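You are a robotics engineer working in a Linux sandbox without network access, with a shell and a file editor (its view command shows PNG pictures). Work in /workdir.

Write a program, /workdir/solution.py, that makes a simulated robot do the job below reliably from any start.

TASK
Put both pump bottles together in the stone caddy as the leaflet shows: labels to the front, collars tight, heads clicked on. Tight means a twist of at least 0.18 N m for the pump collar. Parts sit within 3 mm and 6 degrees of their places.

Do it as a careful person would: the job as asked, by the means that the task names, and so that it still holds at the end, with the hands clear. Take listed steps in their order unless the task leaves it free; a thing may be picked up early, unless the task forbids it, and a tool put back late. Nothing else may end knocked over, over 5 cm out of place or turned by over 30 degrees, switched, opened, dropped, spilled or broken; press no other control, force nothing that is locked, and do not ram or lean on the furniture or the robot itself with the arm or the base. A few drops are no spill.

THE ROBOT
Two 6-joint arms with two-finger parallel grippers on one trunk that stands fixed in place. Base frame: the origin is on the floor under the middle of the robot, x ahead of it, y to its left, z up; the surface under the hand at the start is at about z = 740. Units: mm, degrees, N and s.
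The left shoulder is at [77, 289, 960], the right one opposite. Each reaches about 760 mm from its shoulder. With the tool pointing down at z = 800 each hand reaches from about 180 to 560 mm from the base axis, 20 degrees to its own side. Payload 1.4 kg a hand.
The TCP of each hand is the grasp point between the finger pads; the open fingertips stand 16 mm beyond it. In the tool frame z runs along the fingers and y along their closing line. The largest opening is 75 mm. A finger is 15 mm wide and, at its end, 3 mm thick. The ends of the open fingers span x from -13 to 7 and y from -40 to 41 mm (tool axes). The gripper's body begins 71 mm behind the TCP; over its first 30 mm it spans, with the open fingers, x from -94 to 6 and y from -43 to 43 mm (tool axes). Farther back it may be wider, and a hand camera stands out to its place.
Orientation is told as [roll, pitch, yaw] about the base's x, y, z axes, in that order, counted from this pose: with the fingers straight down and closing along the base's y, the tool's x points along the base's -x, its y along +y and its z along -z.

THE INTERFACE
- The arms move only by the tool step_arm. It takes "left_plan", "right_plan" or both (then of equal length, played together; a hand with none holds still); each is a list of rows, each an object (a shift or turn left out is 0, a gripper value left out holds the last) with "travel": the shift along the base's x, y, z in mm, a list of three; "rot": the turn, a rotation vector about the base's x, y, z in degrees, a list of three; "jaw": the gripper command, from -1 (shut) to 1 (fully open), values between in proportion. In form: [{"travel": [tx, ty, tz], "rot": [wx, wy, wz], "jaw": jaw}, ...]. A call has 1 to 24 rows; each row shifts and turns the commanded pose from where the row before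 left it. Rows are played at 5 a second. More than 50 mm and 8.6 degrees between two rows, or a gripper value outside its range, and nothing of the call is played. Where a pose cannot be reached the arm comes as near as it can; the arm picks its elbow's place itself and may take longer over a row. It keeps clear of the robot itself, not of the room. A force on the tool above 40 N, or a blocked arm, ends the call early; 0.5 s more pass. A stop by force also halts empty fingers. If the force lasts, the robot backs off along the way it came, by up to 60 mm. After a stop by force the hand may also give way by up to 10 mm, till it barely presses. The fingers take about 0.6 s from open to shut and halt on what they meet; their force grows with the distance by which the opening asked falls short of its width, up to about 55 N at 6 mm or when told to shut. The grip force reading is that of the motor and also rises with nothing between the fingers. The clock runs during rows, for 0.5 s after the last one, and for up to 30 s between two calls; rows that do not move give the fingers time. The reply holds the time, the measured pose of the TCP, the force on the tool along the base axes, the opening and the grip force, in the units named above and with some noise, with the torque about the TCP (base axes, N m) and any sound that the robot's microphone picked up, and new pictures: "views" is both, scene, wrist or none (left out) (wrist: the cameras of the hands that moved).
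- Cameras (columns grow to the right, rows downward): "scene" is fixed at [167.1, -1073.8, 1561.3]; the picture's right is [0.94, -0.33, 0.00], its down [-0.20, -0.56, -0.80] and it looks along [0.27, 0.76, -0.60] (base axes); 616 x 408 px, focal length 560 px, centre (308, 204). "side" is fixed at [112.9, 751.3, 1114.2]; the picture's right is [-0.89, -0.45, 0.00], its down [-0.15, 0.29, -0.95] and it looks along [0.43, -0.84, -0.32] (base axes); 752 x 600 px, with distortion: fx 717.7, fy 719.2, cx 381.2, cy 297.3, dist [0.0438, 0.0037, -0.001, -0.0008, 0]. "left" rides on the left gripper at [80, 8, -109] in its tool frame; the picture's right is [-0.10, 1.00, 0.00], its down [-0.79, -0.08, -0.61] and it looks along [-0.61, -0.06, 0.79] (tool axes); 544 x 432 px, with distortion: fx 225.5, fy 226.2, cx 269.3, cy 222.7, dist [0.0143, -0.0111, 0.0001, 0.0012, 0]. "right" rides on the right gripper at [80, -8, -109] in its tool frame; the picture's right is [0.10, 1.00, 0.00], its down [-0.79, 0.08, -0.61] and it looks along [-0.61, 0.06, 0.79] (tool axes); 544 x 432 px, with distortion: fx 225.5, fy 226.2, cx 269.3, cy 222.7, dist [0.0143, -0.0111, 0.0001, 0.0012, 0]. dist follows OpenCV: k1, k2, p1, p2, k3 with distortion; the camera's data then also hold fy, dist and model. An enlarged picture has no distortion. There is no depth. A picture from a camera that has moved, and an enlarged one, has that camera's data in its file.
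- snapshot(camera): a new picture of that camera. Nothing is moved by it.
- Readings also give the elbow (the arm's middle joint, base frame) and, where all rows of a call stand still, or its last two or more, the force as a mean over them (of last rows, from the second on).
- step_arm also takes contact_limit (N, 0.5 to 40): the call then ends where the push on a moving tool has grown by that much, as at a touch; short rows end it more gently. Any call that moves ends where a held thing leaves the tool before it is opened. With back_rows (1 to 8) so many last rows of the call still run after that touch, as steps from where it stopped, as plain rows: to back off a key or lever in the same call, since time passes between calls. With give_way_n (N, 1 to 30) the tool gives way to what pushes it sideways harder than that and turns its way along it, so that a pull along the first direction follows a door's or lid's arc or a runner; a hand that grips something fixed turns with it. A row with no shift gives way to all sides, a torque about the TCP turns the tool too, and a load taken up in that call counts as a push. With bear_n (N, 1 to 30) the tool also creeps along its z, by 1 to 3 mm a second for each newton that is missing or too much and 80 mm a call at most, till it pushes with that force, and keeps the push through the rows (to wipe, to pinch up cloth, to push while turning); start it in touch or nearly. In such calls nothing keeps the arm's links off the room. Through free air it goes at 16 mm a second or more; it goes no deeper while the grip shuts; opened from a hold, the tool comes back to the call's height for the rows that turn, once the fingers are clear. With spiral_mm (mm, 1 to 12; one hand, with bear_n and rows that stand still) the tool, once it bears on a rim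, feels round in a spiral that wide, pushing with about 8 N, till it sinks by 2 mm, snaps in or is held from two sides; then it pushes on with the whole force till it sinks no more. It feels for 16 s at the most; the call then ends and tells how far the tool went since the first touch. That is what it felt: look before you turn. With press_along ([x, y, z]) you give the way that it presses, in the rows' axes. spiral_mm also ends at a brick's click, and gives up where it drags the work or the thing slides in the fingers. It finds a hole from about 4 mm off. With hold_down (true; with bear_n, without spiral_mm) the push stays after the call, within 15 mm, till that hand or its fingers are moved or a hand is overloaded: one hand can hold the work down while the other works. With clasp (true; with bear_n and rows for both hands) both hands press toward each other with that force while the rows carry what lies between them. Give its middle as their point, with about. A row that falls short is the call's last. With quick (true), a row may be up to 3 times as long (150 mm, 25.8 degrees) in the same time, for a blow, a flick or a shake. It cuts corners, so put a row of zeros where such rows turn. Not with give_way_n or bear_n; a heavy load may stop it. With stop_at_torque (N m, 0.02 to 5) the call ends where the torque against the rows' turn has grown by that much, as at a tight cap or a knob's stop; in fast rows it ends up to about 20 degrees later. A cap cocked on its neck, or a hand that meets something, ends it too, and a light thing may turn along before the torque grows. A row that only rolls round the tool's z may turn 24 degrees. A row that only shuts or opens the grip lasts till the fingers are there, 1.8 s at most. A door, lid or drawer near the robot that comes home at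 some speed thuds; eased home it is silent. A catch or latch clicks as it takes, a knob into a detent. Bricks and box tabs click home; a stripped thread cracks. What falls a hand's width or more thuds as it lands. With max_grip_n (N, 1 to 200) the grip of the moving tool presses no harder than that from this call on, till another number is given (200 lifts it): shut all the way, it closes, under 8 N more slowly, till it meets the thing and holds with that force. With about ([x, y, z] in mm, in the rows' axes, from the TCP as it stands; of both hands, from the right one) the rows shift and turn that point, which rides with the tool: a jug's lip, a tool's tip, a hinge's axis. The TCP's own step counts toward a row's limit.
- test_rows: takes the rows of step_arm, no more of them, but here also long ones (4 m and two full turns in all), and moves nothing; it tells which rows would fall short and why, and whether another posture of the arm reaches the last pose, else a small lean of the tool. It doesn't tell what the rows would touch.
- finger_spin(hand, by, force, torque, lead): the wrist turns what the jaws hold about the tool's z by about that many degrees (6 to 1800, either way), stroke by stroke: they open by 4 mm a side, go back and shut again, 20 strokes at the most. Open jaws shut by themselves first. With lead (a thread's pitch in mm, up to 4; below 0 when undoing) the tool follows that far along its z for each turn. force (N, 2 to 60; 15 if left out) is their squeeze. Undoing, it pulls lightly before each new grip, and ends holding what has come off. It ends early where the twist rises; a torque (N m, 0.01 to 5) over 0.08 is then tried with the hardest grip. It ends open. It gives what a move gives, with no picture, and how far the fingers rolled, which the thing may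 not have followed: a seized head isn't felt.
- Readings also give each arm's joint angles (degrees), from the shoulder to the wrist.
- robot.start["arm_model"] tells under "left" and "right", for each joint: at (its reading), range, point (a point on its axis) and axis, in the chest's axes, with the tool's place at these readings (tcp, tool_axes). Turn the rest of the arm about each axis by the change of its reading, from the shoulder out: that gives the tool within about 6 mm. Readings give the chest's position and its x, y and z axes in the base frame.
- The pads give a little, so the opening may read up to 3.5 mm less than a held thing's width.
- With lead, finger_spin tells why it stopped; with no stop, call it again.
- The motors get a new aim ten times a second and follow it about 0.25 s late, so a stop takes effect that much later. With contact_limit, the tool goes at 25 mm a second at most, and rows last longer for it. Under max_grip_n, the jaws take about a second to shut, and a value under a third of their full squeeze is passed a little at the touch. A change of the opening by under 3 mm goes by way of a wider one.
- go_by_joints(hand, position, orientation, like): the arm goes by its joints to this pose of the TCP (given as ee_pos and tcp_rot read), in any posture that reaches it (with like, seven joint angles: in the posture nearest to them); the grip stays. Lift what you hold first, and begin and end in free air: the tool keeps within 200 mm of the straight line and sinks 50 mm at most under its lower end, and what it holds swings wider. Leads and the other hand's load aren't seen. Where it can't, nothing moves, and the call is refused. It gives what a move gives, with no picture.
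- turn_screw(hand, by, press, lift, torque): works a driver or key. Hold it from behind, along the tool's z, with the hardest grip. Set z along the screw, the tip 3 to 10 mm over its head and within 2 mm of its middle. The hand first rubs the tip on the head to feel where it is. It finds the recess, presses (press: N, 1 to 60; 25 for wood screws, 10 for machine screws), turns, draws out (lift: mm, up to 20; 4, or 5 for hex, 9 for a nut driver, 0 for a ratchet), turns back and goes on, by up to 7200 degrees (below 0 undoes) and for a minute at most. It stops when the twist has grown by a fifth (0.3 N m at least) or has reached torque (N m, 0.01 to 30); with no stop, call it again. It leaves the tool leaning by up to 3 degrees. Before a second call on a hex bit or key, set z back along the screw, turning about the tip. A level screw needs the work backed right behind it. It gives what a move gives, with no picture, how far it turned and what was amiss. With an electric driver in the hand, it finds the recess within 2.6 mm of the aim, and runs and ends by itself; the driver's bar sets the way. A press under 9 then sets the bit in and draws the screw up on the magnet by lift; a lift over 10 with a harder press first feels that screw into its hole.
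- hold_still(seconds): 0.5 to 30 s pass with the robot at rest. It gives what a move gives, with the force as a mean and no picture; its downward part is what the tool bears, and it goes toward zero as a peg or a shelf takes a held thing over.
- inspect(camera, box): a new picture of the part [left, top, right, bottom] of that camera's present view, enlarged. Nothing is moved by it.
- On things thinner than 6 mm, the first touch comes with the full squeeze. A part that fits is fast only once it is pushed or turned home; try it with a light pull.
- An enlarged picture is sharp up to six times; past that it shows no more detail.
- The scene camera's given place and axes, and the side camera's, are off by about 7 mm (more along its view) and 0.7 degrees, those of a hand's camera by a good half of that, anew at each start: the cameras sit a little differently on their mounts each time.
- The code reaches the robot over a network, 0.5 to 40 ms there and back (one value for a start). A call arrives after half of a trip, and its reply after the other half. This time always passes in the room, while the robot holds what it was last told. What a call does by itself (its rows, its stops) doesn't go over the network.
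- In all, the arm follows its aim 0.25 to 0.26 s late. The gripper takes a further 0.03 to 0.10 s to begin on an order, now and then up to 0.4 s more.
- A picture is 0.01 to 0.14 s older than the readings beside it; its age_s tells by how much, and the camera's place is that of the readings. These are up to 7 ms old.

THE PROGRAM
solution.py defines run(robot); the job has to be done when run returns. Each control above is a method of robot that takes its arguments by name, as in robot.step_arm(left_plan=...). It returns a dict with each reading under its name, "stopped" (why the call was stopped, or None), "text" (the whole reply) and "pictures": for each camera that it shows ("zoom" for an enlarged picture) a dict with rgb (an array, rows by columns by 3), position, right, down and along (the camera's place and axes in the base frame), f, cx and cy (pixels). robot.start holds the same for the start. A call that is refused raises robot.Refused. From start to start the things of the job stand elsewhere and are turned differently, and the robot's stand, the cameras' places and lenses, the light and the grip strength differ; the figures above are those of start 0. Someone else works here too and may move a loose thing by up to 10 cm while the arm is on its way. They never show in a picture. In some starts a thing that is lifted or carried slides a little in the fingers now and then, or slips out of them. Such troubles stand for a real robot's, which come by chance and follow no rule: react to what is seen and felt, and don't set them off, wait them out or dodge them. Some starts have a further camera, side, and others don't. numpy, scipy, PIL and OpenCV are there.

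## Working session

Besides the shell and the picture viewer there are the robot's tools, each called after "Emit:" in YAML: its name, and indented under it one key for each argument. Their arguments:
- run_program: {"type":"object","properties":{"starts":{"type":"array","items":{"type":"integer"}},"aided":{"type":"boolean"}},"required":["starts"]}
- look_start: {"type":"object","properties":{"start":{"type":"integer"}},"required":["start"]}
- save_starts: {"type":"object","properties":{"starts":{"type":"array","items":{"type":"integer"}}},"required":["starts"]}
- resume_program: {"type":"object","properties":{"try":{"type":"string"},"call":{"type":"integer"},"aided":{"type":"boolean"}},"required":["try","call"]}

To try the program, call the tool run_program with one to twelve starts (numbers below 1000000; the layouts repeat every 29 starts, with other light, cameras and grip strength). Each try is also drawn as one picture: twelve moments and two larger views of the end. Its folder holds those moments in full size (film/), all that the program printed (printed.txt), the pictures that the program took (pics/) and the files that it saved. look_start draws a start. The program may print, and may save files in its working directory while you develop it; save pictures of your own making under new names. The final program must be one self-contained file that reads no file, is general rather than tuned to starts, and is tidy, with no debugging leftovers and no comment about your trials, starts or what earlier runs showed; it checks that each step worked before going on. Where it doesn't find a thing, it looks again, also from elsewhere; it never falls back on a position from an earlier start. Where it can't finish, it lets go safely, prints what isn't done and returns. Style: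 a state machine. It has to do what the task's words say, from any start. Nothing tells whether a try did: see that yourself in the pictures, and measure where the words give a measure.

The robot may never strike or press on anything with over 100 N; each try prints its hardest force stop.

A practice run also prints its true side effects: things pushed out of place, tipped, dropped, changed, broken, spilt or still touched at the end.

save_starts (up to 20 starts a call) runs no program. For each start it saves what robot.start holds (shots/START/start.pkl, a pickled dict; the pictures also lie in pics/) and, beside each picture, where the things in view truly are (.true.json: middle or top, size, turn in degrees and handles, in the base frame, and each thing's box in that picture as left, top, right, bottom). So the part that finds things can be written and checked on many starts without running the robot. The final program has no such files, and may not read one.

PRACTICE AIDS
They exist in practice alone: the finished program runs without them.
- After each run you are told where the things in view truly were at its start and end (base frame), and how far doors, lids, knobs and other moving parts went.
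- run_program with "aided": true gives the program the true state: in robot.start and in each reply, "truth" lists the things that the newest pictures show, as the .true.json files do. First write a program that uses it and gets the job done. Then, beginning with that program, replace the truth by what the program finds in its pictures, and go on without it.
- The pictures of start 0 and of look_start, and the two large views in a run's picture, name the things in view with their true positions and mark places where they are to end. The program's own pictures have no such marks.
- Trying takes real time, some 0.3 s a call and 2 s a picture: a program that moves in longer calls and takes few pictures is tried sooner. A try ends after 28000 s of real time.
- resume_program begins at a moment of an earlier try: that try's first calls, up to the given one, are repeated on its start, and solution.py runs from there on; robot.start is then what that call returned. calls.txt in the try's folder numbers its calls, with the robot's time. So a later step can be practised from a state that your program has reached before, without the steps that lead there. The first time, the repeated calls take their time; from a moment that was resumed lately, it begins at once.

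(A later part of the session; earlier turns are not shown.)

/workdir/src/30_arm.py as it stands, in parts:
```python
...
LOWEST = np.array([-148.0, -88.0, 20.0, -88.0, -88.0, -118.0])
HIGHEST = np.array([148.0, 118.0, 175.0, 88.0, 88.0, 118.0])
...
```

```bash
cd /workdir; cat src/00_head.py src/40_belief.py src/55_plan.py
```

```text
"""Assembles the two pump bottles in the stone caddy, step by step as the leaflet shows.

The outlines of the things are fitted to enlarged pictures. A Kalman filter gathers these fits
into one belief about the things, the cameras and the errors of both arms; all moves are planned
in that belief. The job itself is the state machine at the end of the file.

Units are mm, degrees, N and s. A pose is a 4x4 matrix in the robot's base frame.
"""
import contextlib
import copy
import functools
import itertools
import math
from collections import Counter, namedtuple

import cv2
import numpy as np
from scipy.sparse.csgraph import dijkstra
from scipy.spatial import ConvexHull
from scipy.spatial.transform import Rotation

cv2.setNumThreads(1)

# ---------------------------------------------------------------------------- geometry

X, Y, Z = range(3)
UP = np.array([0.0, 0.0, 1.0])
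DEG = math.pi / 180
TABLE = 740.0
norm = np.linalg.norm


def unit(v):
    v = np.asarray(v, float)
    return v / np.maximum(norm(v, axis=-1, keepdims=True), 1e-12)


def pose(turn=np.eye(3), place=(0, 0, 0)):
    matrix = np.eye(4)
    matrix[:3, :3] = turn[:3, :3]
    matrix[:3, 3] = place
    return matrix


def shift(x=0.0, y=0.0, z=0.0):
    return pose(place=(x, y, z))


def spin(axis, degrees):
    """The turn about a coordinate axis, for one angle or an array of them."""
    a, b = (axis + 1) % 3, (axis + 2) % 3
    matrix = np.zeros(np.shape(degrees) + (4, 4)) + np.eye(4)
    matrix[..., a, a] = matrix[..., b, b] = np.cos(np.radians(degrees))
    matrix[..., b, a] = np.sin(np.radians(degrees))
    matrix[..., a, b] = -matrix[..., b, a]
    return matrix


def rot(vector):
    return cv2.Rodrigues(np.asarray(vector, float) * DEG)[0]


def rotvec(matrix):
    return Rotation.from_matrix(matrix[..., :3, :3]).as_rotvec(degrees=True)


def inv(matrix):
    return np.linalg.inv(matrix)


def apply(matrix, points):
    """Points moved by one pose, or by each of an array of poses."""
    place = matrix[:3, 3] if matrix.ndim == 2 else matrix[..., None, :3, 3]
    return np.asarray(points, float) @ matrix[..., :3, :3].swapaxes(-1, -2) + place


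def screw(step):
    """The pose of a six-vector of shift and rotation vector."""
    return pose(rot(step[3:]), step[:3])


def unscrew(matrix):
    return np.r_[matrix[:3, 3], rotvec(matrix)]


def carried(local):
    """Takes a small step of a frame to the step of a frame that rides on it at the given pose."""
    back = local[:3, :3].T
    x, y, z = local[:3, 3] * DEG
    matrix = np.zeros((6, 6))
    matrix[:3, :3] = matrix[3:, 3:] = back
    matrix[:3, 3:] = back @ [[0, z, -y], [-z, 0, x], [y, -x, 0]]
    return matrix


def angle(a, b):
    return np.degrees(np.arccos(np.clip((unit(a) * unit(b)).sum(-1), -1, 1)))


def swing(a, b):
    """The shortest rotation that takes direction a to direction b."""
    return rot(unit(np.cross(a, b)) * angle(a, b))


def wrap(degrees):
    return (degrees + 180) % 360 - 180


def heading(vector):
    return math.degrees(math.atan2(vector[1], vector[0]))


# ---------------------------------------------------------------------------- belief

WOBBLE = np.array([0.8, 0.8, 0.8, 0.25, 0.25, 0.25])
WOBBLE_RANGE = 50.0


def variances(spread):
    return np.diag(np.square(np.asarray(spread, float)))


class Belief:
    """An error-state Kalman filter over a tree of frames."""

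    def __init__(self):
        self.frames, self.covariance = [], np.zeros((0, 0))

    def enrol(self, frame, spread):
        first = len(self.covariance)
        self.frames.append(frame)
        self.covariance = np.pad(self.covariance, (0, 6))
        self.covariance[first:, first:] = variances(spread)
        return slice(first, first + 6)

    def between(self, origin, frame):
        """The pose of a frame seen from another (None is the room), and its slopes by the state."""
        if origin is None:
            return frame.pose, frame.slopes()
        placed = inv(origin.pose) @ frame.pose
        return placed, frame.slopes() - carried(placed) @ origin.slopes()

    def spread(self, origin, frame):
        slopes = self.between(origin, frame)[1]
        return slopes @ self.covariance @ slopes.T

    def absorb(self, origin, frame, step, information, floor):
        """Takes in a best estimate of the pose between two frames, made with a prior widened by the floor."""
        placed, slopes = self.between(origin, frame)
        shared = self.covariance @ slopes.T
        spread = slopes @ shared
        loose = inv(spread + floor)
        aim = placed @ screw(spread @ loose @ step)
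        for _ in range(3):
            change = shared @ loose @ step
            for other in self.frames:
                other.nudge(change[other.block])
            step = unscrew(inv(frame.pose) @ origin.pose @ aim)
        self.covariance -= shared @ information @ inv(np.eye(6) + (spread + floor) @ information) @ shared.T
        self.covariance = (self.covariance + self.covariance.T) / 2

    def expect(self, origin, frame, placed, spread, pivot=np.eye(4)):
        """Takes in that a frame must have about this pose in another, with a spread at the pivot in it."""
        floor = 1e-4 * np.eye(6)
        information = carried(pivot).T @ inv(variances(spread)) @ carried(pivot)
        miss = unscrew(inv(frame.pose) @ origin.pose @ placed)
        step = np.linalg.solve(information + inv(self.spread(origin, frame) + floor), information @ miss)
        self.absorb(origin, frame, step, information, floor)


class Frame:
    """A pose in a parent frame (None is the room) that is known within some spread."""

    def __init__(self, belief, parent, local, spread):
        self.belief, self.parent, self.local = belief, parent, local
        self.block = belief.enrol(self, spread)

    @property
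    def pose(self):
        return self.parent.pose @ self.local if self.parent else self.local

    def own_slopes(self):
        return np.eye(6)

    def slopes(self):
        """The step of this frame, in its own axes, per unit of each state."""
        slopes = np.zeros((6, len(self.belief.covariance)))
        slopes[:, self.block] = self.own_slopes()
        return slopes + carried(self.local) @ self.parent.slopes() if self.parent else slopes

    def nudge(self, step):
        self.local = self.local @ screw(step)

    def loosen(self, spread, axes=None):
        """Adds doubt, in the frame's own axes or along and about those of the given pose."""
        carry = np.eye(6) if axes is None else carried(inv(axes) @ self.pose)
        self.belief.covariance[self.block, self.block] += carry @ variances(spread) @ carry.T

    def fade(self, keep):
        self.belief.covariance[self.block] *= keep
        self.belief.covariance[:, self.block] *= keep

    def attach(self, parent):
        """From now on the frame rides on this parent, from where it is."""
        self.local, slopes = self.belief.between(parent, self)
        self.parent = parent
        covariance = self.belief.covariance
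        covariance[self.block] = slopes @ covariance
        covariance[:, self.block] = covariance @ slopes.T

    def rides_on(self, other):
        return self is other or bool(self.parent and self.parent.rides_on(other))


class Linkage(Frame):
    """The chain of joints from shoulder to tool; its states are the errors of the joint readings."""

    def __init__(self, belief, parent, joints):
        self.joints, self.offsets = joints, np.zeros(6)
        super().__init__(belief, parent, forward(joints), (0.8, 0.8, 1.2, 2.2, 2.2, 2.2))

    def own_slopes(self):
        steps = inv(self.local) @ forward(self.joints + self.offsets + 0.1 * np.eye(6))
        return 10 * np.c_[steps[:, :3, 3], rotvec(steps)].T

    def nudge(self, step):
        self.offsets = self.offsets + step
        self.bend(self.joints)

    def bend(self, joints):
        self.joints, self.local = joints, forward(joints + self.offsets)


class Camera(Frame):
    def __init__(self, belief, parent, local, spread, name, data):
        super().__init__(belief, parent, local, spread)
        self.name, self.f, self.centre = name, data["f"], np.array([data["cx"], data["cy"]])
        self.size = np.array(np.shape(data["rgb"])[1::-1])


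class Arm:
    """An arm as its motors read it, and where its tool and its camera are believed to be."""

    def __init__(self, belief, name, start):
        self.name, self.gap, self.held, self.squeezing = name, start[name + "_finger_gap"], None, False
        self.shoulder = shift(*SHOULDER[name])
        self.rest = np.array([10.0 * SIDE[name], -20, 115, 75, 0, 0])
        read, picture = self.reading(start), start["pictures"][name]
        self.mount = inv(read) @ camera_pose(picture)
        self.base = Frame(belief, None, self.shoulder, (6, 6, 6, 0.8, 0.8, 0.8))
        self.linkage = Linkage(belief, self.base, inverse(inv(self.shoulder) @ read))
        self.wobble = Frame(belief, self.linkage, np.eye(4), WOBBLE)
        self.tool = Frame(belief, self.wobble, np.eye(4), (2, 2, 2, 0.6, 0.6, 0.6))
        self.camera = Camera(belief, self.tool, self.mount, (3.5, 3.5, 4.5, 0.35, 0.35, 0.35), name, picture)
        self.aim = self.joints

    @property
    def joints(self):
        return self.linkage.joints

    def reading(self, reply):
        turn = Rotation.from_euler("xyz", reply[self.name + "_tcp_rot"], degrees=True).as_matrix()
        return pose(turn, reply[self.name + "_ee_pos"]) @ TOOL_DOWN

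    def follow(self, read):
        """Takes a new reading of the tool; what was learnt about the old posture alone fades."""
        joints = inverse(inv(self.shoulder) @ read)
        keep = math.exp(-norm(joints - self.joints) / WOBBLE_RANGE)
        self.linkage.bend(joints)
        self.wobble.local = screw(keep * unscrew(self.wobble.local))
        self.wobble.fade(keep)
        self.wobble.loosen(WOBBLE * math.sqrt(1 - keep * keep))

    def tool_at(self, joints):
        return self.base.pose @ forward(joints + self.linkage.offsets) @ (self.wobble.local @ self.tool.local)

    def joints_for(self, tools):
        return inverse(inv(self.base.pose) @ tools @ inv(self.wobble.local @ self.tool.local)) - self.linkage.offsets

    def leeway(self, joints):
        """Degrees left to the nearest joint limit; a nearly straight elbow counts by the reach that is left.

        A wrist that is bent more than it reads meets its stop early, the more so the straighter the elbow.
        """
        bend = np.maximum(joints[..., 2] - FOREARM_BEND, 1)
        wrist = WRIST_STOP - joints[..., 3] - self.linkage.offsets[3] * (0.5 + 32 / bend)
        return np.min([np.minimum(joints - LOWEST, HIGHEST - joints).min(-1), wrist, 0.0196 * bend ** 2 - 1], axis=0)

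    def lag(self):
        """How far the tool is from where it is aimed."""
        return norm((forward(self.joints) - forward(self.aim))[:3, 3])

    def outlines(self):
        """The shapes of the hand with their poses."""
        tool = self.tool.pose
        return [(GRIPPER_SHAPE, tool)] + [(shape, tool @ shift(y=side * self.gap / 2)) for side, shape in FINGER_SHAPES.items()]

    def link_balls(self, joints):
        chain = links(joints + self.linkage.offsets)
        return np.concatenate([place_balls(self.base.pose @ link, balls) for link, balls in zip(chain, LINK_BALLS)], -2)

    def balls(self, joints, gap, cargo=None):
        balls = hand_balls(round(gap))
        if cargo:
            balls = np.vstack([balls, place_balls(cargo.local, cargo.balls)])
        return np.concatenate([place_balls(self.tool_at(joints), balls), self.link_balls(joints)], -2)


class Thing(Frame):
    """A thing of the job. Its origin is at its foot, z is its axis and -y its front.

    trust counts the looks that found it against those that did not. fronts are the turns about its axis
    at which its lettered side may yet be.
    """

    def __init__(self, belief, kind):
        super().__init__(belief, None, np.eye(4), np.zeros(6))
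        self.kind, self.shape, self.blocks = kind, SHAPES[kind], BLOCKS[kind]
        self.trust, self.fronts = 0, [0]
        balls = []
        for block in self.blocks:
            half = min(block.half_x, block.half_y)
            radius = block.corner + math.hypot(half - block.corner, block.half_y - block.corner)
            levels = np.linspace(block.foot, block.top, 3 + int((block.top - block.foot) / max(radius, 10)))
            balls += [(x, block.y, z, radius) for z in levels[1:-1] for x in {half - block.half_x, block.half_x - half}]
        self.balls = np.array(balls)

    @property
    def middle(self):
        return apply(self.pose, self.shape.middle)

    def put(self, parent, local, spread):
        """Forgets where the thing was. The spread is along and about the room's axes, at its middle."""
        self.parent, self.local = parent, local
        self.fade(0)
        self.unsettle(spread)

    def settled(self):
        """The way of resting that is nearest to the present attitude, and the attitude that goes with it."""
        rolls = spin(Z, np.arange(0, 360, ROLL_STEPS.get(self.kind, 1)))
        downs = apply(pose(self.pose) @ rolls, unit(RESTS[self.kind]))
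        roll, way = np.unravel_index(downs[..., 2].argmin(), downs.shape[:2])
        return RESTS[self.kind][way], pose(swing(downs[roll, way], -UP) @ self.pose[:3, :3])

    def turn_frame(self, degrees):
        """Turns the frame about the axis without moving the thing."""
        carry, covariance = carried(spin(Z, degrees)), self.belief.covariance
        self.local = self.local @ spin(Z, degrees)
        covariance[self.block] = carry @ covariance[self.block]
        covariance[:, self.block] = covariance[:, self.block] @ carry.T

    def unsettle(self, spread):
        self.loosen(spread, shift(*self.middle))


# ---------------------------------------------------------------------------- planning

# A way to hold a thing: the height and the width at which it is gripped, the squeeze, how far the fingertips reach
# past that point, how much wider the fingers open, and how far the closing line may turn away from its x axis.
# A rough hold closes level, however the thing lies, at y in its frame; it only serves to get it out of a corner.
Hold = namedtuple("Hold", "height width force depth room skew rough y", defaults=[8, 14, 90, False, 0])
BOTTLE_HOLDS = [Hold(103.5, 34, 55), Hold(102, 34, 55, 5, 10), Hold(102, 34, 55, 8, 34, rough=True)]

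# The first hold is the usual one, the others are for tight places. The stand is taken by its two holes.
HOLDS = {
    "amber": BOTTLE_HOLDS,
    "green": BOTTLE_HOLDS,
    "barrel": [Hold(96, 32.4, 50), Hold(96, 32.4, 50, 5, 10), Hold(76, 26.1, 50, 5, 10), Hold(46, 5.7, 50, 6, 12),
               Hold(25, 5.7, 50, 5, 12), Hold(9, 5.7, 50, 4, 12), Hold(12, 5.7, 50, 3, 24, rough=True),
               Hold(82, 26.1, 50, 8, 36, rough=True)],
    "spring": [Hold(22, 16.8, 10), Hold(22, 16.8, 10, 5, 10), Hold(23.5, 16.8, 10, 3.5, 10),
               Hold(13, 16.8, 4, 6, 22, rough=True)],
< truncated lines 373-452 >
...place_balls(tools, hand_balls(round(gap))[:TIP_BALLS])
        cost = 4 * shortfall(arm.leeway(joints).min(0), 20, 2)
        cost += 3 * shortfall((tips[..., 2] - tips[..., 3]).min(-1) - TABLE, 4, -3.5)
        able = np.isfinite(cost)
        if able.any():
            balls = arm.balls(joints[:, able], gap)
            cost[able] += shortfall(self.scene.distances(balls[..., :TIP_BALLS, :], obstacles, 0).min((0, 2)), 5, 0.5)
            cost[able] += 4 * shortfall(self.scene.distances(balls[..., TIP_BALLS:, :], obstacles).min((0, 2)), 10, 1)
        return cost

    def screening(self, cameras, target, obstacles):
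        """From nothing to one, how much the obstacles hide the target from a camera at each of these poses."""
        line = np.linspace(target, cameras[..., :3, 3], 16, axis=-2)
        room = self.scene.distances(np.concatenate([line, 0 * line[..., :1]], -1), obstacles, 0).min(-1)
        return np.clip(0.4 - room / 16, 0, 1)

    def grip_costs(self, arm, thing, hold, placed, obstacles, lift=HOVER):
        tools = placed @ grips(hold, placed)
        allowed = (abs(wrap(2 * GRIP_TURNS)) <= 2 * hold.skew) & (tools[..., Z, Z] < 0.3)
        cost, itself = np.where(allowed, 0, np.inf), [(placed, thing.blocks)]
        if thing.kind == "stand":
            cost, itself = cost + 8 * shortfall(28 - abs(GRIP_LEANS - 21), 22, 0), []
        cost[allowed] += self.strain(arm, tools[allowed], lift, hold.width + hold.room, obstacles + itself)
        able = np.isfinite(cost)
        cameras = np.array([aloft(tools[able], height) for height in (0, HOVER)]) @ arm.camera.local
        cost[able] += 1.5 * self.screening(cameras, apply(placed, [0, 0, hold.height]), obstacles).sum(0)
        cost += self.unrest * (1 + np.sin(GRIP_LEANS / 20 + self.random.uniform(0, 2 * math.pi))) / 2
        return cost + 4 * tools[..., Z, Y] ** 2 + (wrap(2 * GRIP_TURNS) / 80) ** 2 * (hold.skew < 90)

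    def picks(self, thing, placed, obstacles, holds):
        """The grips that can take the thing from a pose; of a round thing, only the best at each lean."""
        found = []
        for arm, hold in itertools.product(self.scene.arms, holds):
            cost = self.grip_costs(arm, thing, hold, placed, obstacles)
            cost += 1.5 * math.sqrt(HOLDS[thing.kind].index(hold)) + EASY * hold.rough
            keep = np.isfinite(cost) & ((cost == cost.min(0)) | (thing.kind in FACING))
            if keep.any():
                found.append(Picks(arm, hold, grips(hold, placed)[keep], cost[keep]))
        return found

    def all_picks(self, thing, ignore=None):
        return self.picks(thing, thing.pose, self.scene.obstacles([thing, ignore]), HOLDS[thing.kind])

    def is_awkward(self, thing):
        """Whether the thing would be hard to take once the bottles are in the way."""
        return all(picks.costs.min() > 4 for picks in self.picks(thing, thing.pose, self.scene.lasting(), HOLDS[thing.kind][:1]))

    def fitting(self, thing, picks, socket):
        """The best way to take the part to its place with one of these grips."""
        fitting = FITTINGS[thing.kind]
        goals = socket @ spin(Z, np.arange(0, 360, 360 if thing.kind in FACING else 10))
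        lowered = goals @ shift(z=fitting.release)
        cost = picks.costs + poor_view(picks.grips) + self.strain(
            picks.arm, lowered[:, None] @ picks.grips, fitting.clear - fitting.release + 18,
            picks.hold.width + picks.hold.room, self.scene.obstacles([thing]))
        goal, grip = np.unravel_index(cost.argmin(), cost.shape)
        return Move(cost[goal, grip], picks.arm, thing, picks.hold, picks.grips[grip], goals[goal], True)

    def putting(self, thing, picks, goal):
        """The best way to put the thing down at the goal with one of these grips."""
        cost = picks.costs + self.strain(picks.arm, goal @ picks.grips, HOVER, picks.hold.width + picks.hold.room,
                                         self.scene.obstacles([thing]))
        return Move(cost.min(), picks.arm, thing, picks.hold, picks.grips[cost.argmin()], goal, False)

    def free_places(self, thing, attitude, keep_off):
        """Poses on the table, in several parts of it and at several turns, with room around them."""
        (near, right), (_, left) = self.table
        spots = box(np.arange(near, 601, 20), np.arange(right, left, 20), [0])
        obstacles = self.scene.obstacles([thing]) + self.scene.lasting() + keep_off
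        for turn in range(0, 360, 30):
            placed = resting(thing.kind, spin(Z, turn) @ attitude, np.zeros(2))
            points = spots[:, None] + apply(placed, thing.balls[:, :3])
            room = np.min([block_distance(apply(inv(frame), points), block) - thing.balls[:, 3]
                           for frame, blocks in obstacles for block in blocks], axis=(0, 2))
            cramped = 200 * shortfall(room, 60, 12) + 100 * shortfall(points[..., 0].min(1) - near, 40, 0)
            if np.isfinite(cramped).any():
                for spot in {np.argmin(cramped + norm(spots[:, :2] - wish, axis=1)) for wish in HANDY_PLACES}:
                    yield shift(*spots[spot]) @ placed

    def detour(self, thing, all_picks, socket, keep_off=()):
        """The best way to put the thing down where it can be gripped anew, and taken on to the socket if given.

        Where it cannot be taken on at once, it is best put where the next grip can come nearest to its top.
        """
        present, attitude = thing.settled()
        attitudes = [attitude] + [pose(swing(unit(down), -UP)) for down in RESTS[thing.kind] + TOPPLING.get(thing.kind, [])
                                  if down[Z] < present[Z]]
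        moves = [cheapest(self.putting(thing, picks, goal) for picks in all_picks)
                 for attitude in attitudes for goal in self.free_places(thing, attitude, list(keep_off))]
        best, obstacles = None, self.scene.obstacles([thing]) + self.scene.lasting()
        for move in sorted(filter(None, moves), key=lambda each: each.cost):
            if socket is None:
                return move
            if best and move.cost + 2.5 > best.cost:
                break
            following = self.picks(thing, move.goal, obstacles, HOLDS[thing.kind][:3 if move.goal[Z, Z] < -0.9 else 1])
            onward = cheapest(self.fitting(thing, picks, socket) for picks in following)
            later = min(((picks.costs + angle(picks.grips[:, :3, Z], -UP) / 5).min() for picks in following), default=50)
            best = cheapest([best, move._replace(cost=move.cost + (onward.cost + 1.5 if onward else later + 2 * AWKWARD))])
        return best

    def onward(self, thing, all_picks, socket, due):
        """The best move with one of these grips: straight to the socket if the part is due and that is easy."""
        direct = cheapest(self.fitting(thing, picks, socket) for picks in all_picks if due and not picks.hold.rough)
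        return direct if direct and direct.cost < EASY else cheapest([direct, self.detour(thing, all_picks, socket)])

    def clearing(self, thing, blocker):
        """The best way to move another thing out of the way, with the cost of the grip that this allows."""
        freed = self.all_picks(thing, blocker)
        if not freed:
            return None
        arm, hold, all_grips, costs = min(freed, key=lambda picks: picks.costs.min())
        balls = arm.balls(arm.joints_for(thing.pose @ all_grips[costs.argmin()]), hold.width + hold.room)
        keep_off = [(shift(*ball[:3]), [post(ball[3], -ball[3], ball[3])]) for ball in balls if ball[3] > 11]
        move = self.detour(blocker, self.all_picks(blocker), None, keep_off)
        return move and move._replace(cost=costs.min() + 0.2 * move.cost + (blocker.kind == "stand"))

    def plan(self, thing, socket, due):
        """The next move that gets a loose part on its way."""
        picks = self.all_picks(thing)
        least = min((each.costs.min() for each in picks), default=np.inf)
        if least > EASY:
            clearing = cheapest(self.clearing(thing, other) for other in self.scene.loose()
                                if other is not thing and norm(other.middle - thing.middle) < 280)
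            if clearing and clearing.cost + 2 < least:
                return clearing._replace(cost=clearing.cost + AWKWARD)
        return self.onward(thing, picks, socket, due)

    def replan(self, move, socket):
        """The best move for the held thing as it sits in the fingers; at the worst it is put down as it hangs."""
        _, arm, thing, hold, _, goal, final = move
        picks = Picks(arm, hold, inv(thing.local)[None], np.zeros(1))
        if thing.kind == "stand":
            return cheapest([goal is not None and self.putting(thing, picks, goal)]) or self.detour(thing, [picks], None)
        return self.onward(thing, [picks], socket, final) or cheapest(
            self.putting(thing, picks, place) for place in self.free_places(thing, TOOL_DOWN @ thing.local, []))

    def stroke(self, thing, placed):
        """The arm and the grips, in their order, for the longest easy clockwise turn of a thing about its axis."""
        best, obstacles = (0, None, None), self.scene.obstacles([thing])
        hold, count = HOLDS[thing.kind][0], len(GRIP_TURNS)
        for arm in self.scene.arms:
            cost = self.grip_costs(arm, thing, hold, placed, obstacles, 10)
            entries = np.isfinite(self.grip_costs(arm, thing, hold, placed, obstacles, 70))
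            for first, lean in np.argwhere(cost < EASY):
                turns = (first - np.arange(count)) % count
                worst = np.maximum.accumulate(cost[turns, lean])
                worth = np.arange(count) * np.maximum.accumulate(entries[turns, lean]) / (
                    1 + (worst / 4) ** 2 + ((GRIP_LEANS[0, lean] - 15) / 60) ** 2)
                if worth.max() > best[0]:
                    turns = turns[:worth.argmax() + 1]
                    best = (worth.max(), arm, grips(hold, placed)[turns, lean], np.flatnonzero(entries[turns, lean]))
        if not best[0]:
            raise Setback(f"no hand can turn the {thing.kind}")
        return best[1:]

    def lookout(self, candidates, target, normal):
        """Of arms with postures and their costs, the best free one that sees a point on a face with this normal."""
        options, obstacles = [], self.scene.obstacles()
        screens = self.scene.obstacles([thing for thing in self.scene.known() if norm(thing.middle - target) < 1])
        for arm, joints, cost in candidates:
            cameras = arm.tool_at(joints) @ arm.camera.local
            seen, rays = apply(inv(cameras), [target])[:, 0], cameras[:, :3, 3] - target
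            cost += (angle(rays, normal) / 50) ** 2 + ((norm(rays, axis=1) - 260) / 150) ** 2
            cost += (angle(seen, (0, -0.4, 1)) / 20) ** 4 + shortfall(arm.leeway(joints), 20, 5)
            best = np.argsort(cost)[:80]
            free = self.scene.distances(arm.balls(joints[best], FULL_GAP), obstacles, TABLE + 40).min(1) > 30
            cost = cost[best] + 20 * self.screening(cameras[best], target + 0.04 * rays[best], screens)
            options += [(each, arm, posture) for each, posture in zip(cost[free], joints[best][free])]
        best = min(options, key=lambda option: option[0], default=[np.inf])
        if best[0] == np.inf:
            raise Setback("there is no place to look from")
        return best[1:]

    def viewpoint(self, target, normal=UP):
        """An arm and a posture, anywhere, from which to look at the target."""
        candidates = []
        for arm in self.scene.arms:
            joints = self.random.uniform((-50, -30, 30, 110, -60, -90), (50, 70, 140, 220, 60, 90), (4000, 6))
            joints[:, 0] += heading(target - SHOULDER[arm.name])
            joints[:, 3] -= joints[:, 1] + joints[:, 2]
            candidates.append((arm, joints, 0))
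        return self.lookout(candidates, target, normal)

    def peek(self, arm, target):
        """A posture near the arm's present one from which to look at the target."""
        steps = self.random.normal(size=(4000, 6))
        joints = arm.joints + steps * (8, 15, 20, 20, 20, 25)
        return self.lookout([(arm, joints, 0.3 * (steps ** 2).sum(1))], target, UP)[1]

    def route(self, arm, goal, gap):
        """Postures that lead to the goal clear of everything, by a road map whose edges are tested when needed."""
        cargo, other = arm.held, self.scene.other(arm)
        obstacles = self.scene.obstacles([cargo])
        neighbour = other.balls(other.joints, other.gap)
        neighbour = neighbour[neighbour[:, 3] > 11]
        ends = np.array([arm.joints, goal])

        def tilts(joints):
            return angle((arm.tool_at(joints) @ cargo.local)[..., :3, Z], UP)

        def room(joints):
            balls = arm.balls(joints, gap, cargo)
            big = balls[:, balls[0, :, 3] > 11][:, ::2, None]
            apart = (norm(big[..., :3] - neighbour[:, :3], axis=-1) - big[..., 3] - neighbour[:, 3]).min((1, 2))
            free = np.minimum(self.scene.distances(balls, obstacles).min(1), apart - 20)
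            return np.where(tilts(joints) > tilts(ends).max() + 25, -99, free) if cargo and cargo.kind not in PUMP_PARTS else free

        def is_free(joints):
            away = norm((joints[:, None] - ends) * JOINT_LEVERS, axis=2)
            return room(joints) >= np.minimum(TRAVEL_ROOM, (end_room - 1 + 0.15 * away).min(1))

        end_room = room(ends)
        along = np.linspace(*ends, 5)
        tools = arm.tool_at(along)
        if cargo:
            upright = (tools @ cargo.local)[:, :3, Z]
            for tool, axis, wanted in zip(tools, upright, np.linspace(upright[0], upright[-1], 5)):
                tool[:3, :3] = swing(axis, wanted) @ tool[:3, :3]
        raised = arm.joints_for(np.array([shift(z=lift) @ tools for lift in (30, 70, 120, 180)])).reshape(-1, 6)
        scattered = self.random.normal(np.repeat(along, 16, 0) - (0, 15, 0, 0, 0, 0), (10, 15, 20, 20, 20, 20))
        nodes = np.vstack([raised, scattered, arm.rest])
        nodes = nodes[arm.leeway(nodes) > 1]
        nodes = np.vstack([ends, nodes[is_free(nodes)]])
        lengths = norm((nodes[:, None] - nodes) * JOINT_LEVERS, axis=2) + 60
        tested = set()
        for _ in range(400):
            following = dijkstra(lengths, indices=1, return_predecessors=True)[1]
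            if following[0] < 0:
                break
            path = [0]
            while path[-1] != 1:
                path.append(following[path[-1]])
            for a, b in zip(path, path[1:]):
                if (a, b) not in tested and not is_free(np.linspace(nodes[a], nodes[b], int(lengths[a, b] / 18))).all():
                    lengths[a, b] = lengths[b, a] = np.inf
                    break
                tested.add((a, b))
            else:
                return nodes[path[1:]]
        raise Setback(f"the {arm.name} arm has no free way")
```

```bash
cd /workdir; sed -n 1,100p src/55_plan.py; cat src/50_rig.py
```

```text
# ---------------------------------------------------------------------------- planning

# A way to hold a thing: the height and the width at which it is gripped, the squeeze, how far the fingertips reach
# past that point, how much wider the fingers open, and how far the closing line may turn away from its x axis.
# A rough hold closes level, however the thing lies, at y in its frame; it only serves to get it out of a corner.
Hold = namedtuple("Hold", "height width force depth room skew rough y", defaults=[8, 14, 90, False, 0])
BOTTLE_HOLDS = [Hold(103.5, 34, 55), Hold(102, 34, 55, 5, 10), Hold(102, 34, 55, 8, 34, rough=True)]

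# The first hold is the usual one, the others are for tight places. The stand is taken by its two holes.
HOLDS = {
    "amber": BOTTLE_HOLDS,
    "green": BOTTLE_HOLDS,
    "barrel": [Hold(96, 32.4, 50), Hold(96, 32.4, 50, 5, 10), Hold(76, 26.1, 50, 5, 10), Hold(46, 5.7, 50, 6, 12),
               Hold(25, 5.7, 50, 5, 12), Hold(9, 5.7, 50, 4, 12), Hold(12, 5.7, 50, 3, 24, rough=True),
               Hold(82, 26.1, 50, 8, 36, rough=True)],
    "spring": [Hold(22, 16.8, 10), Hold(22, 16.8, 10, 5, 10), Hold(23.5, 16.8, 10, 3.5, 10),
               Hold(13, 16.8, 4, 6, 22, rough=True)],
    "piston": [Hold(35, 11.2, 25), Hold(42, 11.2, 25, 6, 10), Hold(5, 19.3, 25, 6, 10),
               Hold(24, 11.2, 15, 5, 48, rough=True)],
    "collar": [Hold(13, 41.4, 30), Hold(13, 41.4, 30, 5, 10), Hold(13, 41.4, 20, 8, 18, rough=True)],
    "head": [Hold(18, 34, 55, 8, 14, 30), Hold(18, 34, 55, 6, 10, 45), Hold(14, 34, 55, 7, 10, 45),
             Hold(14, 34, 20, 8, 16, rough=True), Hold(15, 34, 20, 8, 36, rough=True, y=-9)],
    "stand": [Hold(75, 50.5, 200, 8, 16.5, 0)],
}

# Heights of a part's foot above that of its bottle: when it is clear of what it goes into, when it meets the
# narrowest place on its way, when it is let go, and when it has come to rest. Then what it goes into, counted
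# from the caddy up. A piston with no spring under it sinks to SUNK_HEIGHT.
Fitting = namedtuple("Fitting", "clear gate release seat host")
FITTINGS = {
    "amber": Fitting(24, 24, 0, 0, 0),
    "green": Fitting(24, 24, 0, 0, 0),
    "barrel": Fitting(108, 48, 25, 14, 1),
    "spring": Fitting(120, 120, 109, 82, 2),
    "piston": Fitting(120, 120, 109, 108, 2),
    "collar": Fitting(156, 131, 101.5, 101.5, 4),
    "head": Fitting(156, 156, 152, 144.6, 4),
}
SUNK_HEIGHT = 82.0
TOPPLING = {"head": [(0.55, -0.835, 0), (-0.55, -0.835, 0)]}  # set down on its spout, a head falls on its side
FACING = BOTTLES + ("head",)
GRIP_TURNS, GRIP_LEANS = np.meshgrid(np.arange(0, 360, 6.0), np.r_[-156:157:6, 56, 58, 63], indexing="ij")
HOVER = 40.0
TRAVEL_ROOM = 28.0
JOINT_LEVERS = np.array([8.0, 8, 6, 4, 3, 2])
EASY, AWKWARD = 6.0, 9.0
HANDY_PLACES = ((380, -300), (380, 300), (330, 0), (460, -400), (460, 380), (440, -540))

# Grips are tool poses in the thing's frame. A final move takes the thing to its place in a bottle or the caddy.
Picks = namedtuple("Picks", "arm hold grips costs")
Move = namedtuple("Move", "cost arm thing hold grip goal final")


@functools.lru_cache
def approaches(depth):
    """The closing line crosses the z axis at each turn, and the fingers lean about that line."""
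    pad = shift(depth - FINGER_FRONT - 0.5, 0, depth - FINGER[0, 0])
    return spin(Z, GRIP_TURNS + 90) @ TOOL_DOWN @ spin(Y, -GRIP_LEANS) @ pad


def grips(hold, placed):
    return shift(0, hold.y, hold.height) @ (inv(pose(placed)) if hold.rough else np.eye(4)) @ approaches(hold.depth)


def poor_view(grip):
    """The cost of how badly the hand's camera sees the foot of a thing in this grip."""
    lean = np.degrees(np.arctan2(-grip[..., Z, X], -grip[..., Z, Z]))
    return ((lean - 20) / 50) ** 2 + 4 * np.exp(-((lean + 33) / 18) ** 2)


def shortfall(value, comfortable, least):
    """A cost that rises from nothing at a comfortable value to one at the least that will do."""
    return np.where(value < least, np.inf, (np.maximum(comfortable - value, 0) / (comfortable - least)) ** 2)


def cheapest(moves):
    return min((move for move in moves if move and np.isfinite(move.cost)), key=lambda move: move.cost, default=None)


class Planner:
    """Chooses grips, places and ways.

    Table holds two corners of the part of it that may be used. Unrest adds chance to the costs, so that a grip
    that failed is not tried over and over.
    """

    def __init__(self, scene):
        self.scene, self.random = scene, np.random.default_rng(0)
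        self.table, self.unrest = None, 0.0

    def strain(self, arm, tools, lift, gap, obstacles):
        """How near the arm comes to its limits and to obstacles at each tool pose and above it.

        An open fingertip may brush the table, which the soft arm gives way to.
        """
        joints = arm.joints_for(np.array([aloft(tools, height) for height in (0, lift / 2, lift)]))
        tips = place_balls(tools, hand_balls(round(gap))[:TIP_BALLS])
        cost = 4 * shortfall(arm.leeway(joints).min(0), 20, 2)
        cost += 3 * shortfall((tips[..., 2] - tips[..., 3]).min(-1) - TABLE, 4, -3.5)
        able = np.isfinite(cost)
# ---------------------------------------------------------------------------- moving and looking

ROW_TRAVEL, ROW_TURN, MAX_ROWS = 45.0, 8.2, 24
GREATEST_LAG = 11.0


class Setback(Exception):
    """A step did not go as planned."""


class Rig:
    """Talks to the robot, and keeps the scene up to date with its replies.

    Snapped tells whether a snap has been heard since the fingers last closed.
    """

    def __init__(self, robot, scene):
        self.robot, self.scene, self.reply, self.snapped = robot, scene, robot.start, False

    def take(self, reply):
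        self.reply = reply
        self.snapped |= "snap" in str(reply.get("heard"))
        for arm in self.scene.arms:
            arm.follow(arm.reading(reply))
            arm.gap = reply[arm.name + "_finger_gap"]

    def play(self, arm, rows, **options):
        """Plays the rows; returns why they were stopped, or None."""
        for first in range(0, len(rows), MAX_ROWS):
            self.take(self.robot.step_arm(**{arm.name + "_plan": rows[first:first + MAX_ROWS]}, **options))
            if self.reply["stopped"]:
                arm.aim = arm.joints
                break
        return self.reply["stopped"]

    def relax(self, arm):
        """Aims the arm at where it stands, so that it no longer strains against anything."""
        joints = arm.joints.clip(LOWEST + 1, HIGHEST - 1)
        tool = arm.shoulder @ forward(joints) @ inv(TOOL_DOWN)
        with contextlib.suppress(self.robot.Refused):
            self.take(self.robot.go_by_joints(
                hand=arm.name, position=tool[:3, 3].tolist(), like=list(self.reply[arm.name + "_joint angles"]),
                orientation=Rotation.from_matrix(tool[:3, :3]).as_euler("xyz", degrees=True).tolist()))
            arm.aim = joints

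    @staticmethod
    def rows(postures, pace):
        """Rows along straight lines in joint space, starting and ending gently."""
        postures = np.array(postures)
        knots = np.arange(len(postures))

        def steps(at):
            tools = forward(np.stack([np.interp(at, knots, joint) for joint in postures.T], 1))
            return np.diff(tools[:, :3, 3], axis=0), rotvec(tools[1:] @ inv(tools[:-1]))

        fine = np.linspace(0, knots[-1], 20 * knots[-1] + 1)
        travel, turn = steps(fine)
        time = np.r_[0, np.maximum(norm(travel, axis=1) / ROW_TRAVEL, norm(turn, axis=1) / ROW_TURN).cumsum()] / pace
        shares = np.ones(1) if time[-1] < 0.5 else np.r_[0.5, np.ones(math.ceil(time[-1]) - 1), 0.5]
        travel, turn = steps(np.interp(np.r_[0, shares.cumsum()] / shares.sum() * time[-1], time, fine))
        return [{"travel": a.tolist(), "rot": b.tolist()} for a, b in zip(travel, turn)]

    def drive(self, arm, postures, pace=1.0, gap=None, touching=False, **options):
        """Moves the aim through the postures. In free air, where the arm comes to rest shows where it is aiming."""
        rows = self.rows([arm.aim, *postures], pace)
        if gap is not None:
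            rows[0]["jaw"] = self.jaw(gap)
        arm.aim = postures[-1]
        stopped = self.play(arm, rows, **options)
        if stopped and not (touching and options):
            raise Setback(f"the {arm.name} arm was stopped: {stopped}")
        if arm.lag() > GREATEST_LAG and not touching:
            raise Setback(f"the {arm.name} hand was held back")
        if "out of reach" in self.reply["text"]:
            self.relax(arm)
        elif not touching:
            arm.aim = arm.aim + 0.4 * (arm.joints - arm.aim)
        return stopped

    def trace(self, arm, tools, force):
        """Moves the aim through tool poses that lie close together, one in each row, bearing down more and more."""
        postures = np.vstack([arm.aim, arm.joints_for(np.array(tools))])
        postures += np.linspace(0, yielding(arm.joints, -force, apply(inv(arm.base.pose), arm.held.middle)), len(postures))
        arm.aim = postures[-1]
        stopped = self.play(arm, [row for pair in zip(postures, postures[1:]) for row in self.rows(pair, 1.0)])
        if stopped:
            raise Setback(f"the {arm.name} arm was stopped: {stopped}")

    def push(self, arm, joints, force, point):
        """Aims so far past a posture that the hand pushes upwards with this force at the point, and in no other way."""
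        self.drive(arm, [joints + yielding(joints, force, apply(inv(arm.base.pose), point))], 0.1, touching=True)

    @staticmethod
    def line(arm, goal):
        """Postures that take the tool straight to the goal."""
        start = arm.tool_at(arm.aim)
        step = unscrew(inv(start) @ goal)
        parts = np.linspace(0, 1, 2 + int(norm(step) / 12))[1:]
        return arm.joints_for(np.array([start @ screw(part * step) for part in parts]))

    def glide(self, arm, goal, pace=0.35, **options):
        postures = self.line(arm, goal)
        if arm.leeway(postures).min() < -2:
            raise Setback(f"the {arm.name} arm does not reach")
        return self.drive(arm, postures, pace, **options)

    def settle(self, arm, goal, tries=4):
        """Glides to the goal, and makes up for what the joints' friction holds back."""
        for _ in range(tries):
            if norm(unscrew(inv(arm.tool.pose) @ goal)) > 1.0:
                self.glide(arm, goal)

    def rise(self, arm, height, pace=0.4):
        """Upwards into free air, as far as the arm reaches."""
        postures = self.line(arm, aloft(arm.tool.pose, height))
        postures = postures[np.minimum.accumulate(arm.leeway(postures)) > min(-0.5, arm.leeway(arm.joints))]
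        if len(postures):
            self.drive(arm, postures, pace, touching=True)
            if arm.lag() > GREATEST_LAG:
                self.relax(arm)
            arm.aim = arm.joints

    @staticmethod
    def jaw(gap):
        return float(np.clip(2 * gap / FULL_GAP - 1, -1, 1))

    def grip(self, arm, force):
        arm.squeezing, self.snapped = True, False
        self.play(arm, [{"jaw": -1.0}], max_grip_n=force)

    def open(self, arm, gap):
        self.play(arm, [{"jaw": self.jaw(gap)}])
        arm.squeezing = False

    def picture(self, camera, points=None, margin=0.0):
        """A new picture, enlarged around the points if any are given; None if they are out of view."""
        if points is None:
            data = self.robot.snapshot(camera=camera.name)["pictures"][camera.name]
        else:
            local = apply(inv(camera.pose), points)
            local = local[local[:, 2] > 30]
            if not len(local):
                return None
            pixels = camera.f * local[:, :2] / local[:, 2:] + camera.centre
            low, high = np.maximum(pixels.min(0), 0), np.minimum(pixels.max(0), camera.size)
            if (high <= low).any():
                return None
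            wanted = high - low + 2 * margin * camera.f / local[:, 2].mean()
            size = camera.size * np.clip((wanted / camera.size).max(), 1 / 6, 1)
            corner = np.clip((low + high - size) / 2, 0, camera.size - size)
            frame = np.round(np.r_[corner, corner + size]).astype(int).tolist()
            data = self.robot.inspect(camera=camera.name, box=frame)["pictures"]["zoom"]
        for arm in self.scene.arms:
            if camera is arm.camera:
                arm.follow(camera_pose(data) @ inv(arm.mount))
        return Picture(camera, data)


def verdict(verdicts):
    """True if any picture shows the thing, else False if any shows that it is not there, else None."""
    return max(verdicts, key=[None, False, True].index, default=None)


class Eyes:
    """Measures where things are whose place is roughly known."""

    def __init__(self, rig, scene):
        self.rig, self.scene, self.belief = rig, scene, scene.belief

    def fit(self, picture, frame, shape, hidden):
        placed = self.belief.between(picture.camera, frame)[0]
        middle = apply(placed, shape.middle)
        along_view = carried(inv(pose(swing(UP, middle), middle)) @ placed)
        across, deep = 0.1 + 0.0002 * norm(middle), 0.006 * norm(middle)
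        floor = along_view @ variances((across, across, deep, 0.5, 0.5, 0.2)) @ along_view.T
        fit = Fit(picture, shape, placed, self.belief.spread(picture.camera, frame) + floor, hidden).best()
        fit.absorb = lambda: self.belief.absorb(picture.camera, frame, fit.step, fit.information, floor)
        return fit

    def find_fingers(self, arm, picture):
        """Learns how the camera sits on its hand from the outline of the fingers."""
        shape = Shape(finger_pieces(-1, arm.gap) + finger_pieces(1, arm.gap), DARK)
        mount = arm.camera.local
        fit = self.fit(picture, arm.tool, shape, lambda points, _: GRIPPER_SHAPE.hides(mount[:3, 3], apply(mount, points)))
        if fit.match > 0.55:
            fit.absorb()
        return fit.match > 0.55

    def trial(self, picture, thing):
        return self.fit(picture, thing, thing.shape, self.scene.occlusion(picture.camera, thing.kind, thing.middle, [thing]))

    def find_spout(self, picture, head, fit):
        """The round body of a head fits at any turn, so the head is turned to where its spout is clearly seen."""
        if fit.share < 0.5 or not 0.4 < fit.match < 0.93 or fit.spout() > 0.12:
            return fit
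        best = max(fit.spun(), key=Fit.spout)
        if best.spout() < max(fit.spout(), 0) + 0.08 or best.match < max(fit.match + 0.06, 0.8):
            return fit
        head.turn_frame(best.phase + best.step[5])
        head.loosen((0, 0, 0, 0, 0, 5))
        return self.trial(picture, head)

    def sight(self, picture, thing):
        """True if the thing is seen about where it should be, False if it is not, None if the picture does not tell."""
        fit = self.trial(picture, thing)
        if thing.kind == "head" and not any(thing is arm.held for arm in self.scene.arms):
            fit = self.find_spout(picture, thing, fit)
        if fit.share < 0.2:
            if fit.share > 0.08 and fit.match > 0.8 and fit.surprise < 6 and self.doubt(picture.camera, thing) < 2:
                fit.absorb()
            return None
        if fit.match < 0.45 or fit.surprise > 30:
            return False
        if fit.match < thing.shape.sure:
            return None
        fit.absorb()
        return True

    def doubt(self, camera, thing):
        """The greatest standard deviation of the thing's middle across the camera's line of sight."""
        sight = apply(inv(thing.pose), camera.pose[:3, 3]) - thing.shape.middle
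        carry = carried(pose(swing(UP, sight), thing.shape.middle))[:2]
        return math.sqrt(np.linalg.eigvalsh(carry @ self.belief.spread(camera, thing) @ carry.T)[-1])

    def in_view(self, camera, thing):
        """The points of the thing's outline that the camera should see, and their share of the whole."""
        placed = inv(camera.pose) @ thing.pose
        points, _, outer = thing.shape.contour(inv(placed)[:3, 3], 80)
        local = apply(placed, points[outer])
        pixels = camera.f * local[:, :2] / np.maximum(local[:, 2:], 1) + camera.centre
        seen = (local[:, 2] > 30) & (pixels > 0).all(1) & (pixels < camera.size).all(1)
        seen[seen] = ~self.scene.occlusion(camera, thing.kind, thing.middle, [thing])(local[seen])
        return apply(camera.pose, local[seen]), seen.sum() / max(len(seen), 1)

    def close_up(self, camera, things, least=0.15):
        """An enlarged picture of those of the things of which enough is in view, or None."""
        views = [(thing, *self.in_view(camera, thing)) for thing in things]
        shown = [(thing, points) for thing, points, share in views if share > least]
        if not shown:
            return None
        return self.rig.picture(camera, np.vstack([points for _, points in shown]),
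                                5 + 3 * max(self.doubt(camera, thing) for thing, _ in shown))

    def look(self, camera, *things, also=()):
        """One enlarged picture of the things, with a verdict on each; the others are measured if they show."""
        picture = self.close_up(camera, things)
        if not picture:
            return [None] * len(things)
        for thing in also:
            self.sight(picture, thing)
        return [self.sight(picture, thing) for thing in things]

    def gauge(self, cameras, thing, socket, heights, guides):
        """Puts a part at that of the heights in the socket at which it is seen best, and gives the verdict on it.

        The first height is the one that is expected. The guides are things nearby that show where the socket is.
        """
        turn = spin(Z, heading((inv(socket.pose) @ thing.pose)[:3, X]))
        span = np.vstack([apply(socket.pose @ shift(z=z), thing.shape.points) for z in heights])
        span = span[span[:, 2] > span[:, 2].max() - 130]
        pictures = list(filter(None, (self.rig.picture(camera, span, 10) for camera in cameras)))
        for picture, guide in itertools.product(pictures, guides):
            self.sight(picture, guide)

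        def evidence(height):
            thing.put(socket, shift(z=height) @ turn, (0.7, 0.7, 1.3, 1.5, 1.5, 3))
            fits = [self.trial(picture, thing) for picture in pictures]
            return 0.2 * (height == heights[0]) + sum(fit.match - thing.shape.sure + 0.05 - 0.01 * fit.surprise
                                                      for fit in fits if fit.share > 0.2)

        if evidence(heights[0]) < 0.6:
            evidence(max(heights, key=evidence))
        return verdict([self.sight(picture, thing) for picture in pictures])

    def find_held(self, arm):
        """Measures how the held thing sits in the fingers, where it may have slid or swung; False if it is not found."""
        thing, pad = arm.held, shift(*PAD)
        thing.loosen((1.5, 0.3, 1.5, 0.5, 4, 0.5), arm.tool.pose @ pad)
        seen = self.look(arm.camera, thing)[0]
        if seen:
            return True
        thing.loosen((5, 1, 5, 4, 8, 4), arm.tool.pose @ pad)
        believed = thing.local
        swung = {degrees: pad @ spin(Y, degrees) @ inv(pad) @ believed for degrees in range(-105, 106, 15)}
        picture = self.rig.picture(arm.camera, np.vstack([apply(arm.tool.pose @ local, thing.shape.points)
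                                                          for local in swung.values()]), 10)

        def match(degrees):
            thing.local = swung[degrees]
            fit = self.trial(picture, thing)
            return fit.match * min(fit.share / 0.4, 1) - abs(degrees) / 1000 - 0.1 * bool(degrees)

        if picture and match(max(swung, key=match)) > 0.6 and self.sight(picture, thing):
            return True
        thing.local = believed
        return seen is None
```

```bash
cd /workdir; export OMP_NUM_THREADS=1 OPENBLAS_NUM_THREADS=1; cat > tmp/s.py <<'EOF'
from dev.sub import *
sub('src/40_belief.py',
"""        return np.min([np.minimum(joints - LOWEST, HIGHEST - joints).min(-1), wrist, 0.0196 * bend ** 2 - 1], axis=0)""",
"""        reach = np.minimum(0.0196 * bend ** 2 - 1, 0.44 * bend)
        return np.min([np.minimum(joints - LOWEST, HIGHEST - joints).min(-1), wrist, reach], axis=0)""")
EOF
python -m tmp.s; dev/B; python dev/lint.py | head -20; time python -m tmp.t7 030_start38 0 head 2>&1 | tail -30
```

```text
2630 lines
unused local hides eye
unused local hides points
unused local hides grow
unused local finger_pieces side
unused local finger_pieces gap
unused local starts off
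unused local hand_balls gap
unused local hand_balls x
unused local __init__ belief
unused local lost kinds
unused local occlusion ignore
unused local obstacles ignore
unused local steps at
unused local close_up least
unused local detour all_picks
unused local detour keep_off
unused local detour present
unused local place_leaflet steps
unused local place_leaflet attitude
unused local place_leaflet votes
head | 29 | [447. -92.] | 4s | hea r1 c5 >29 | hea r0 c0 >0F
head | 29 | [ 639. -231.] | 2s | hea r0 c4 >29 | hea r0 c0 >0F
head | 64 | [ 435. -134.] | 8s | hea r4 c44 >64 | hea l1 c5 >29 | hea r0 c0 >0F
head | 64 | [ 488. -301.] | 4s | hea r4 c11 >0 | hea r0 c0 >0F
head | 64 | [ 652. -156.] | 2s | sta r0 c19 >0 | hea r3 c13 >29 | hea r0 c0 >0F
head | 64 | [430. -94.] | 5s | hea l1 c6 >29 | hea r0 c1 >0F
head | 90 | [353.  58.] | 8s | hea r1 c7 >29 | hea r0 c0 >0F
head | 90 | [ 618. -105.] | 2s | NONE
head | 90 | [706. 116.] | 2s | hea l1 c9 >29 | hea r0 c1 >0F
head | 90 | [687. -93.] | 1s | NONE
head | 180 | [ 362. -225.] | 30s | hea l0 c30 >90 | hea r0 c2 >29 | hea r0 c0 >0F
head | 180 | [364.  87.] | 32s | hea l0 c30 >90 | hea l0 c2 >29 | hea r0 c0 >0F
real	1m39.064s
user	1m36.915s
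sys	0m2.073s
```

```bash
cd /workdir; mkdir -p old/v6; cp src/* old/v6/
```

```text
(no output)
```

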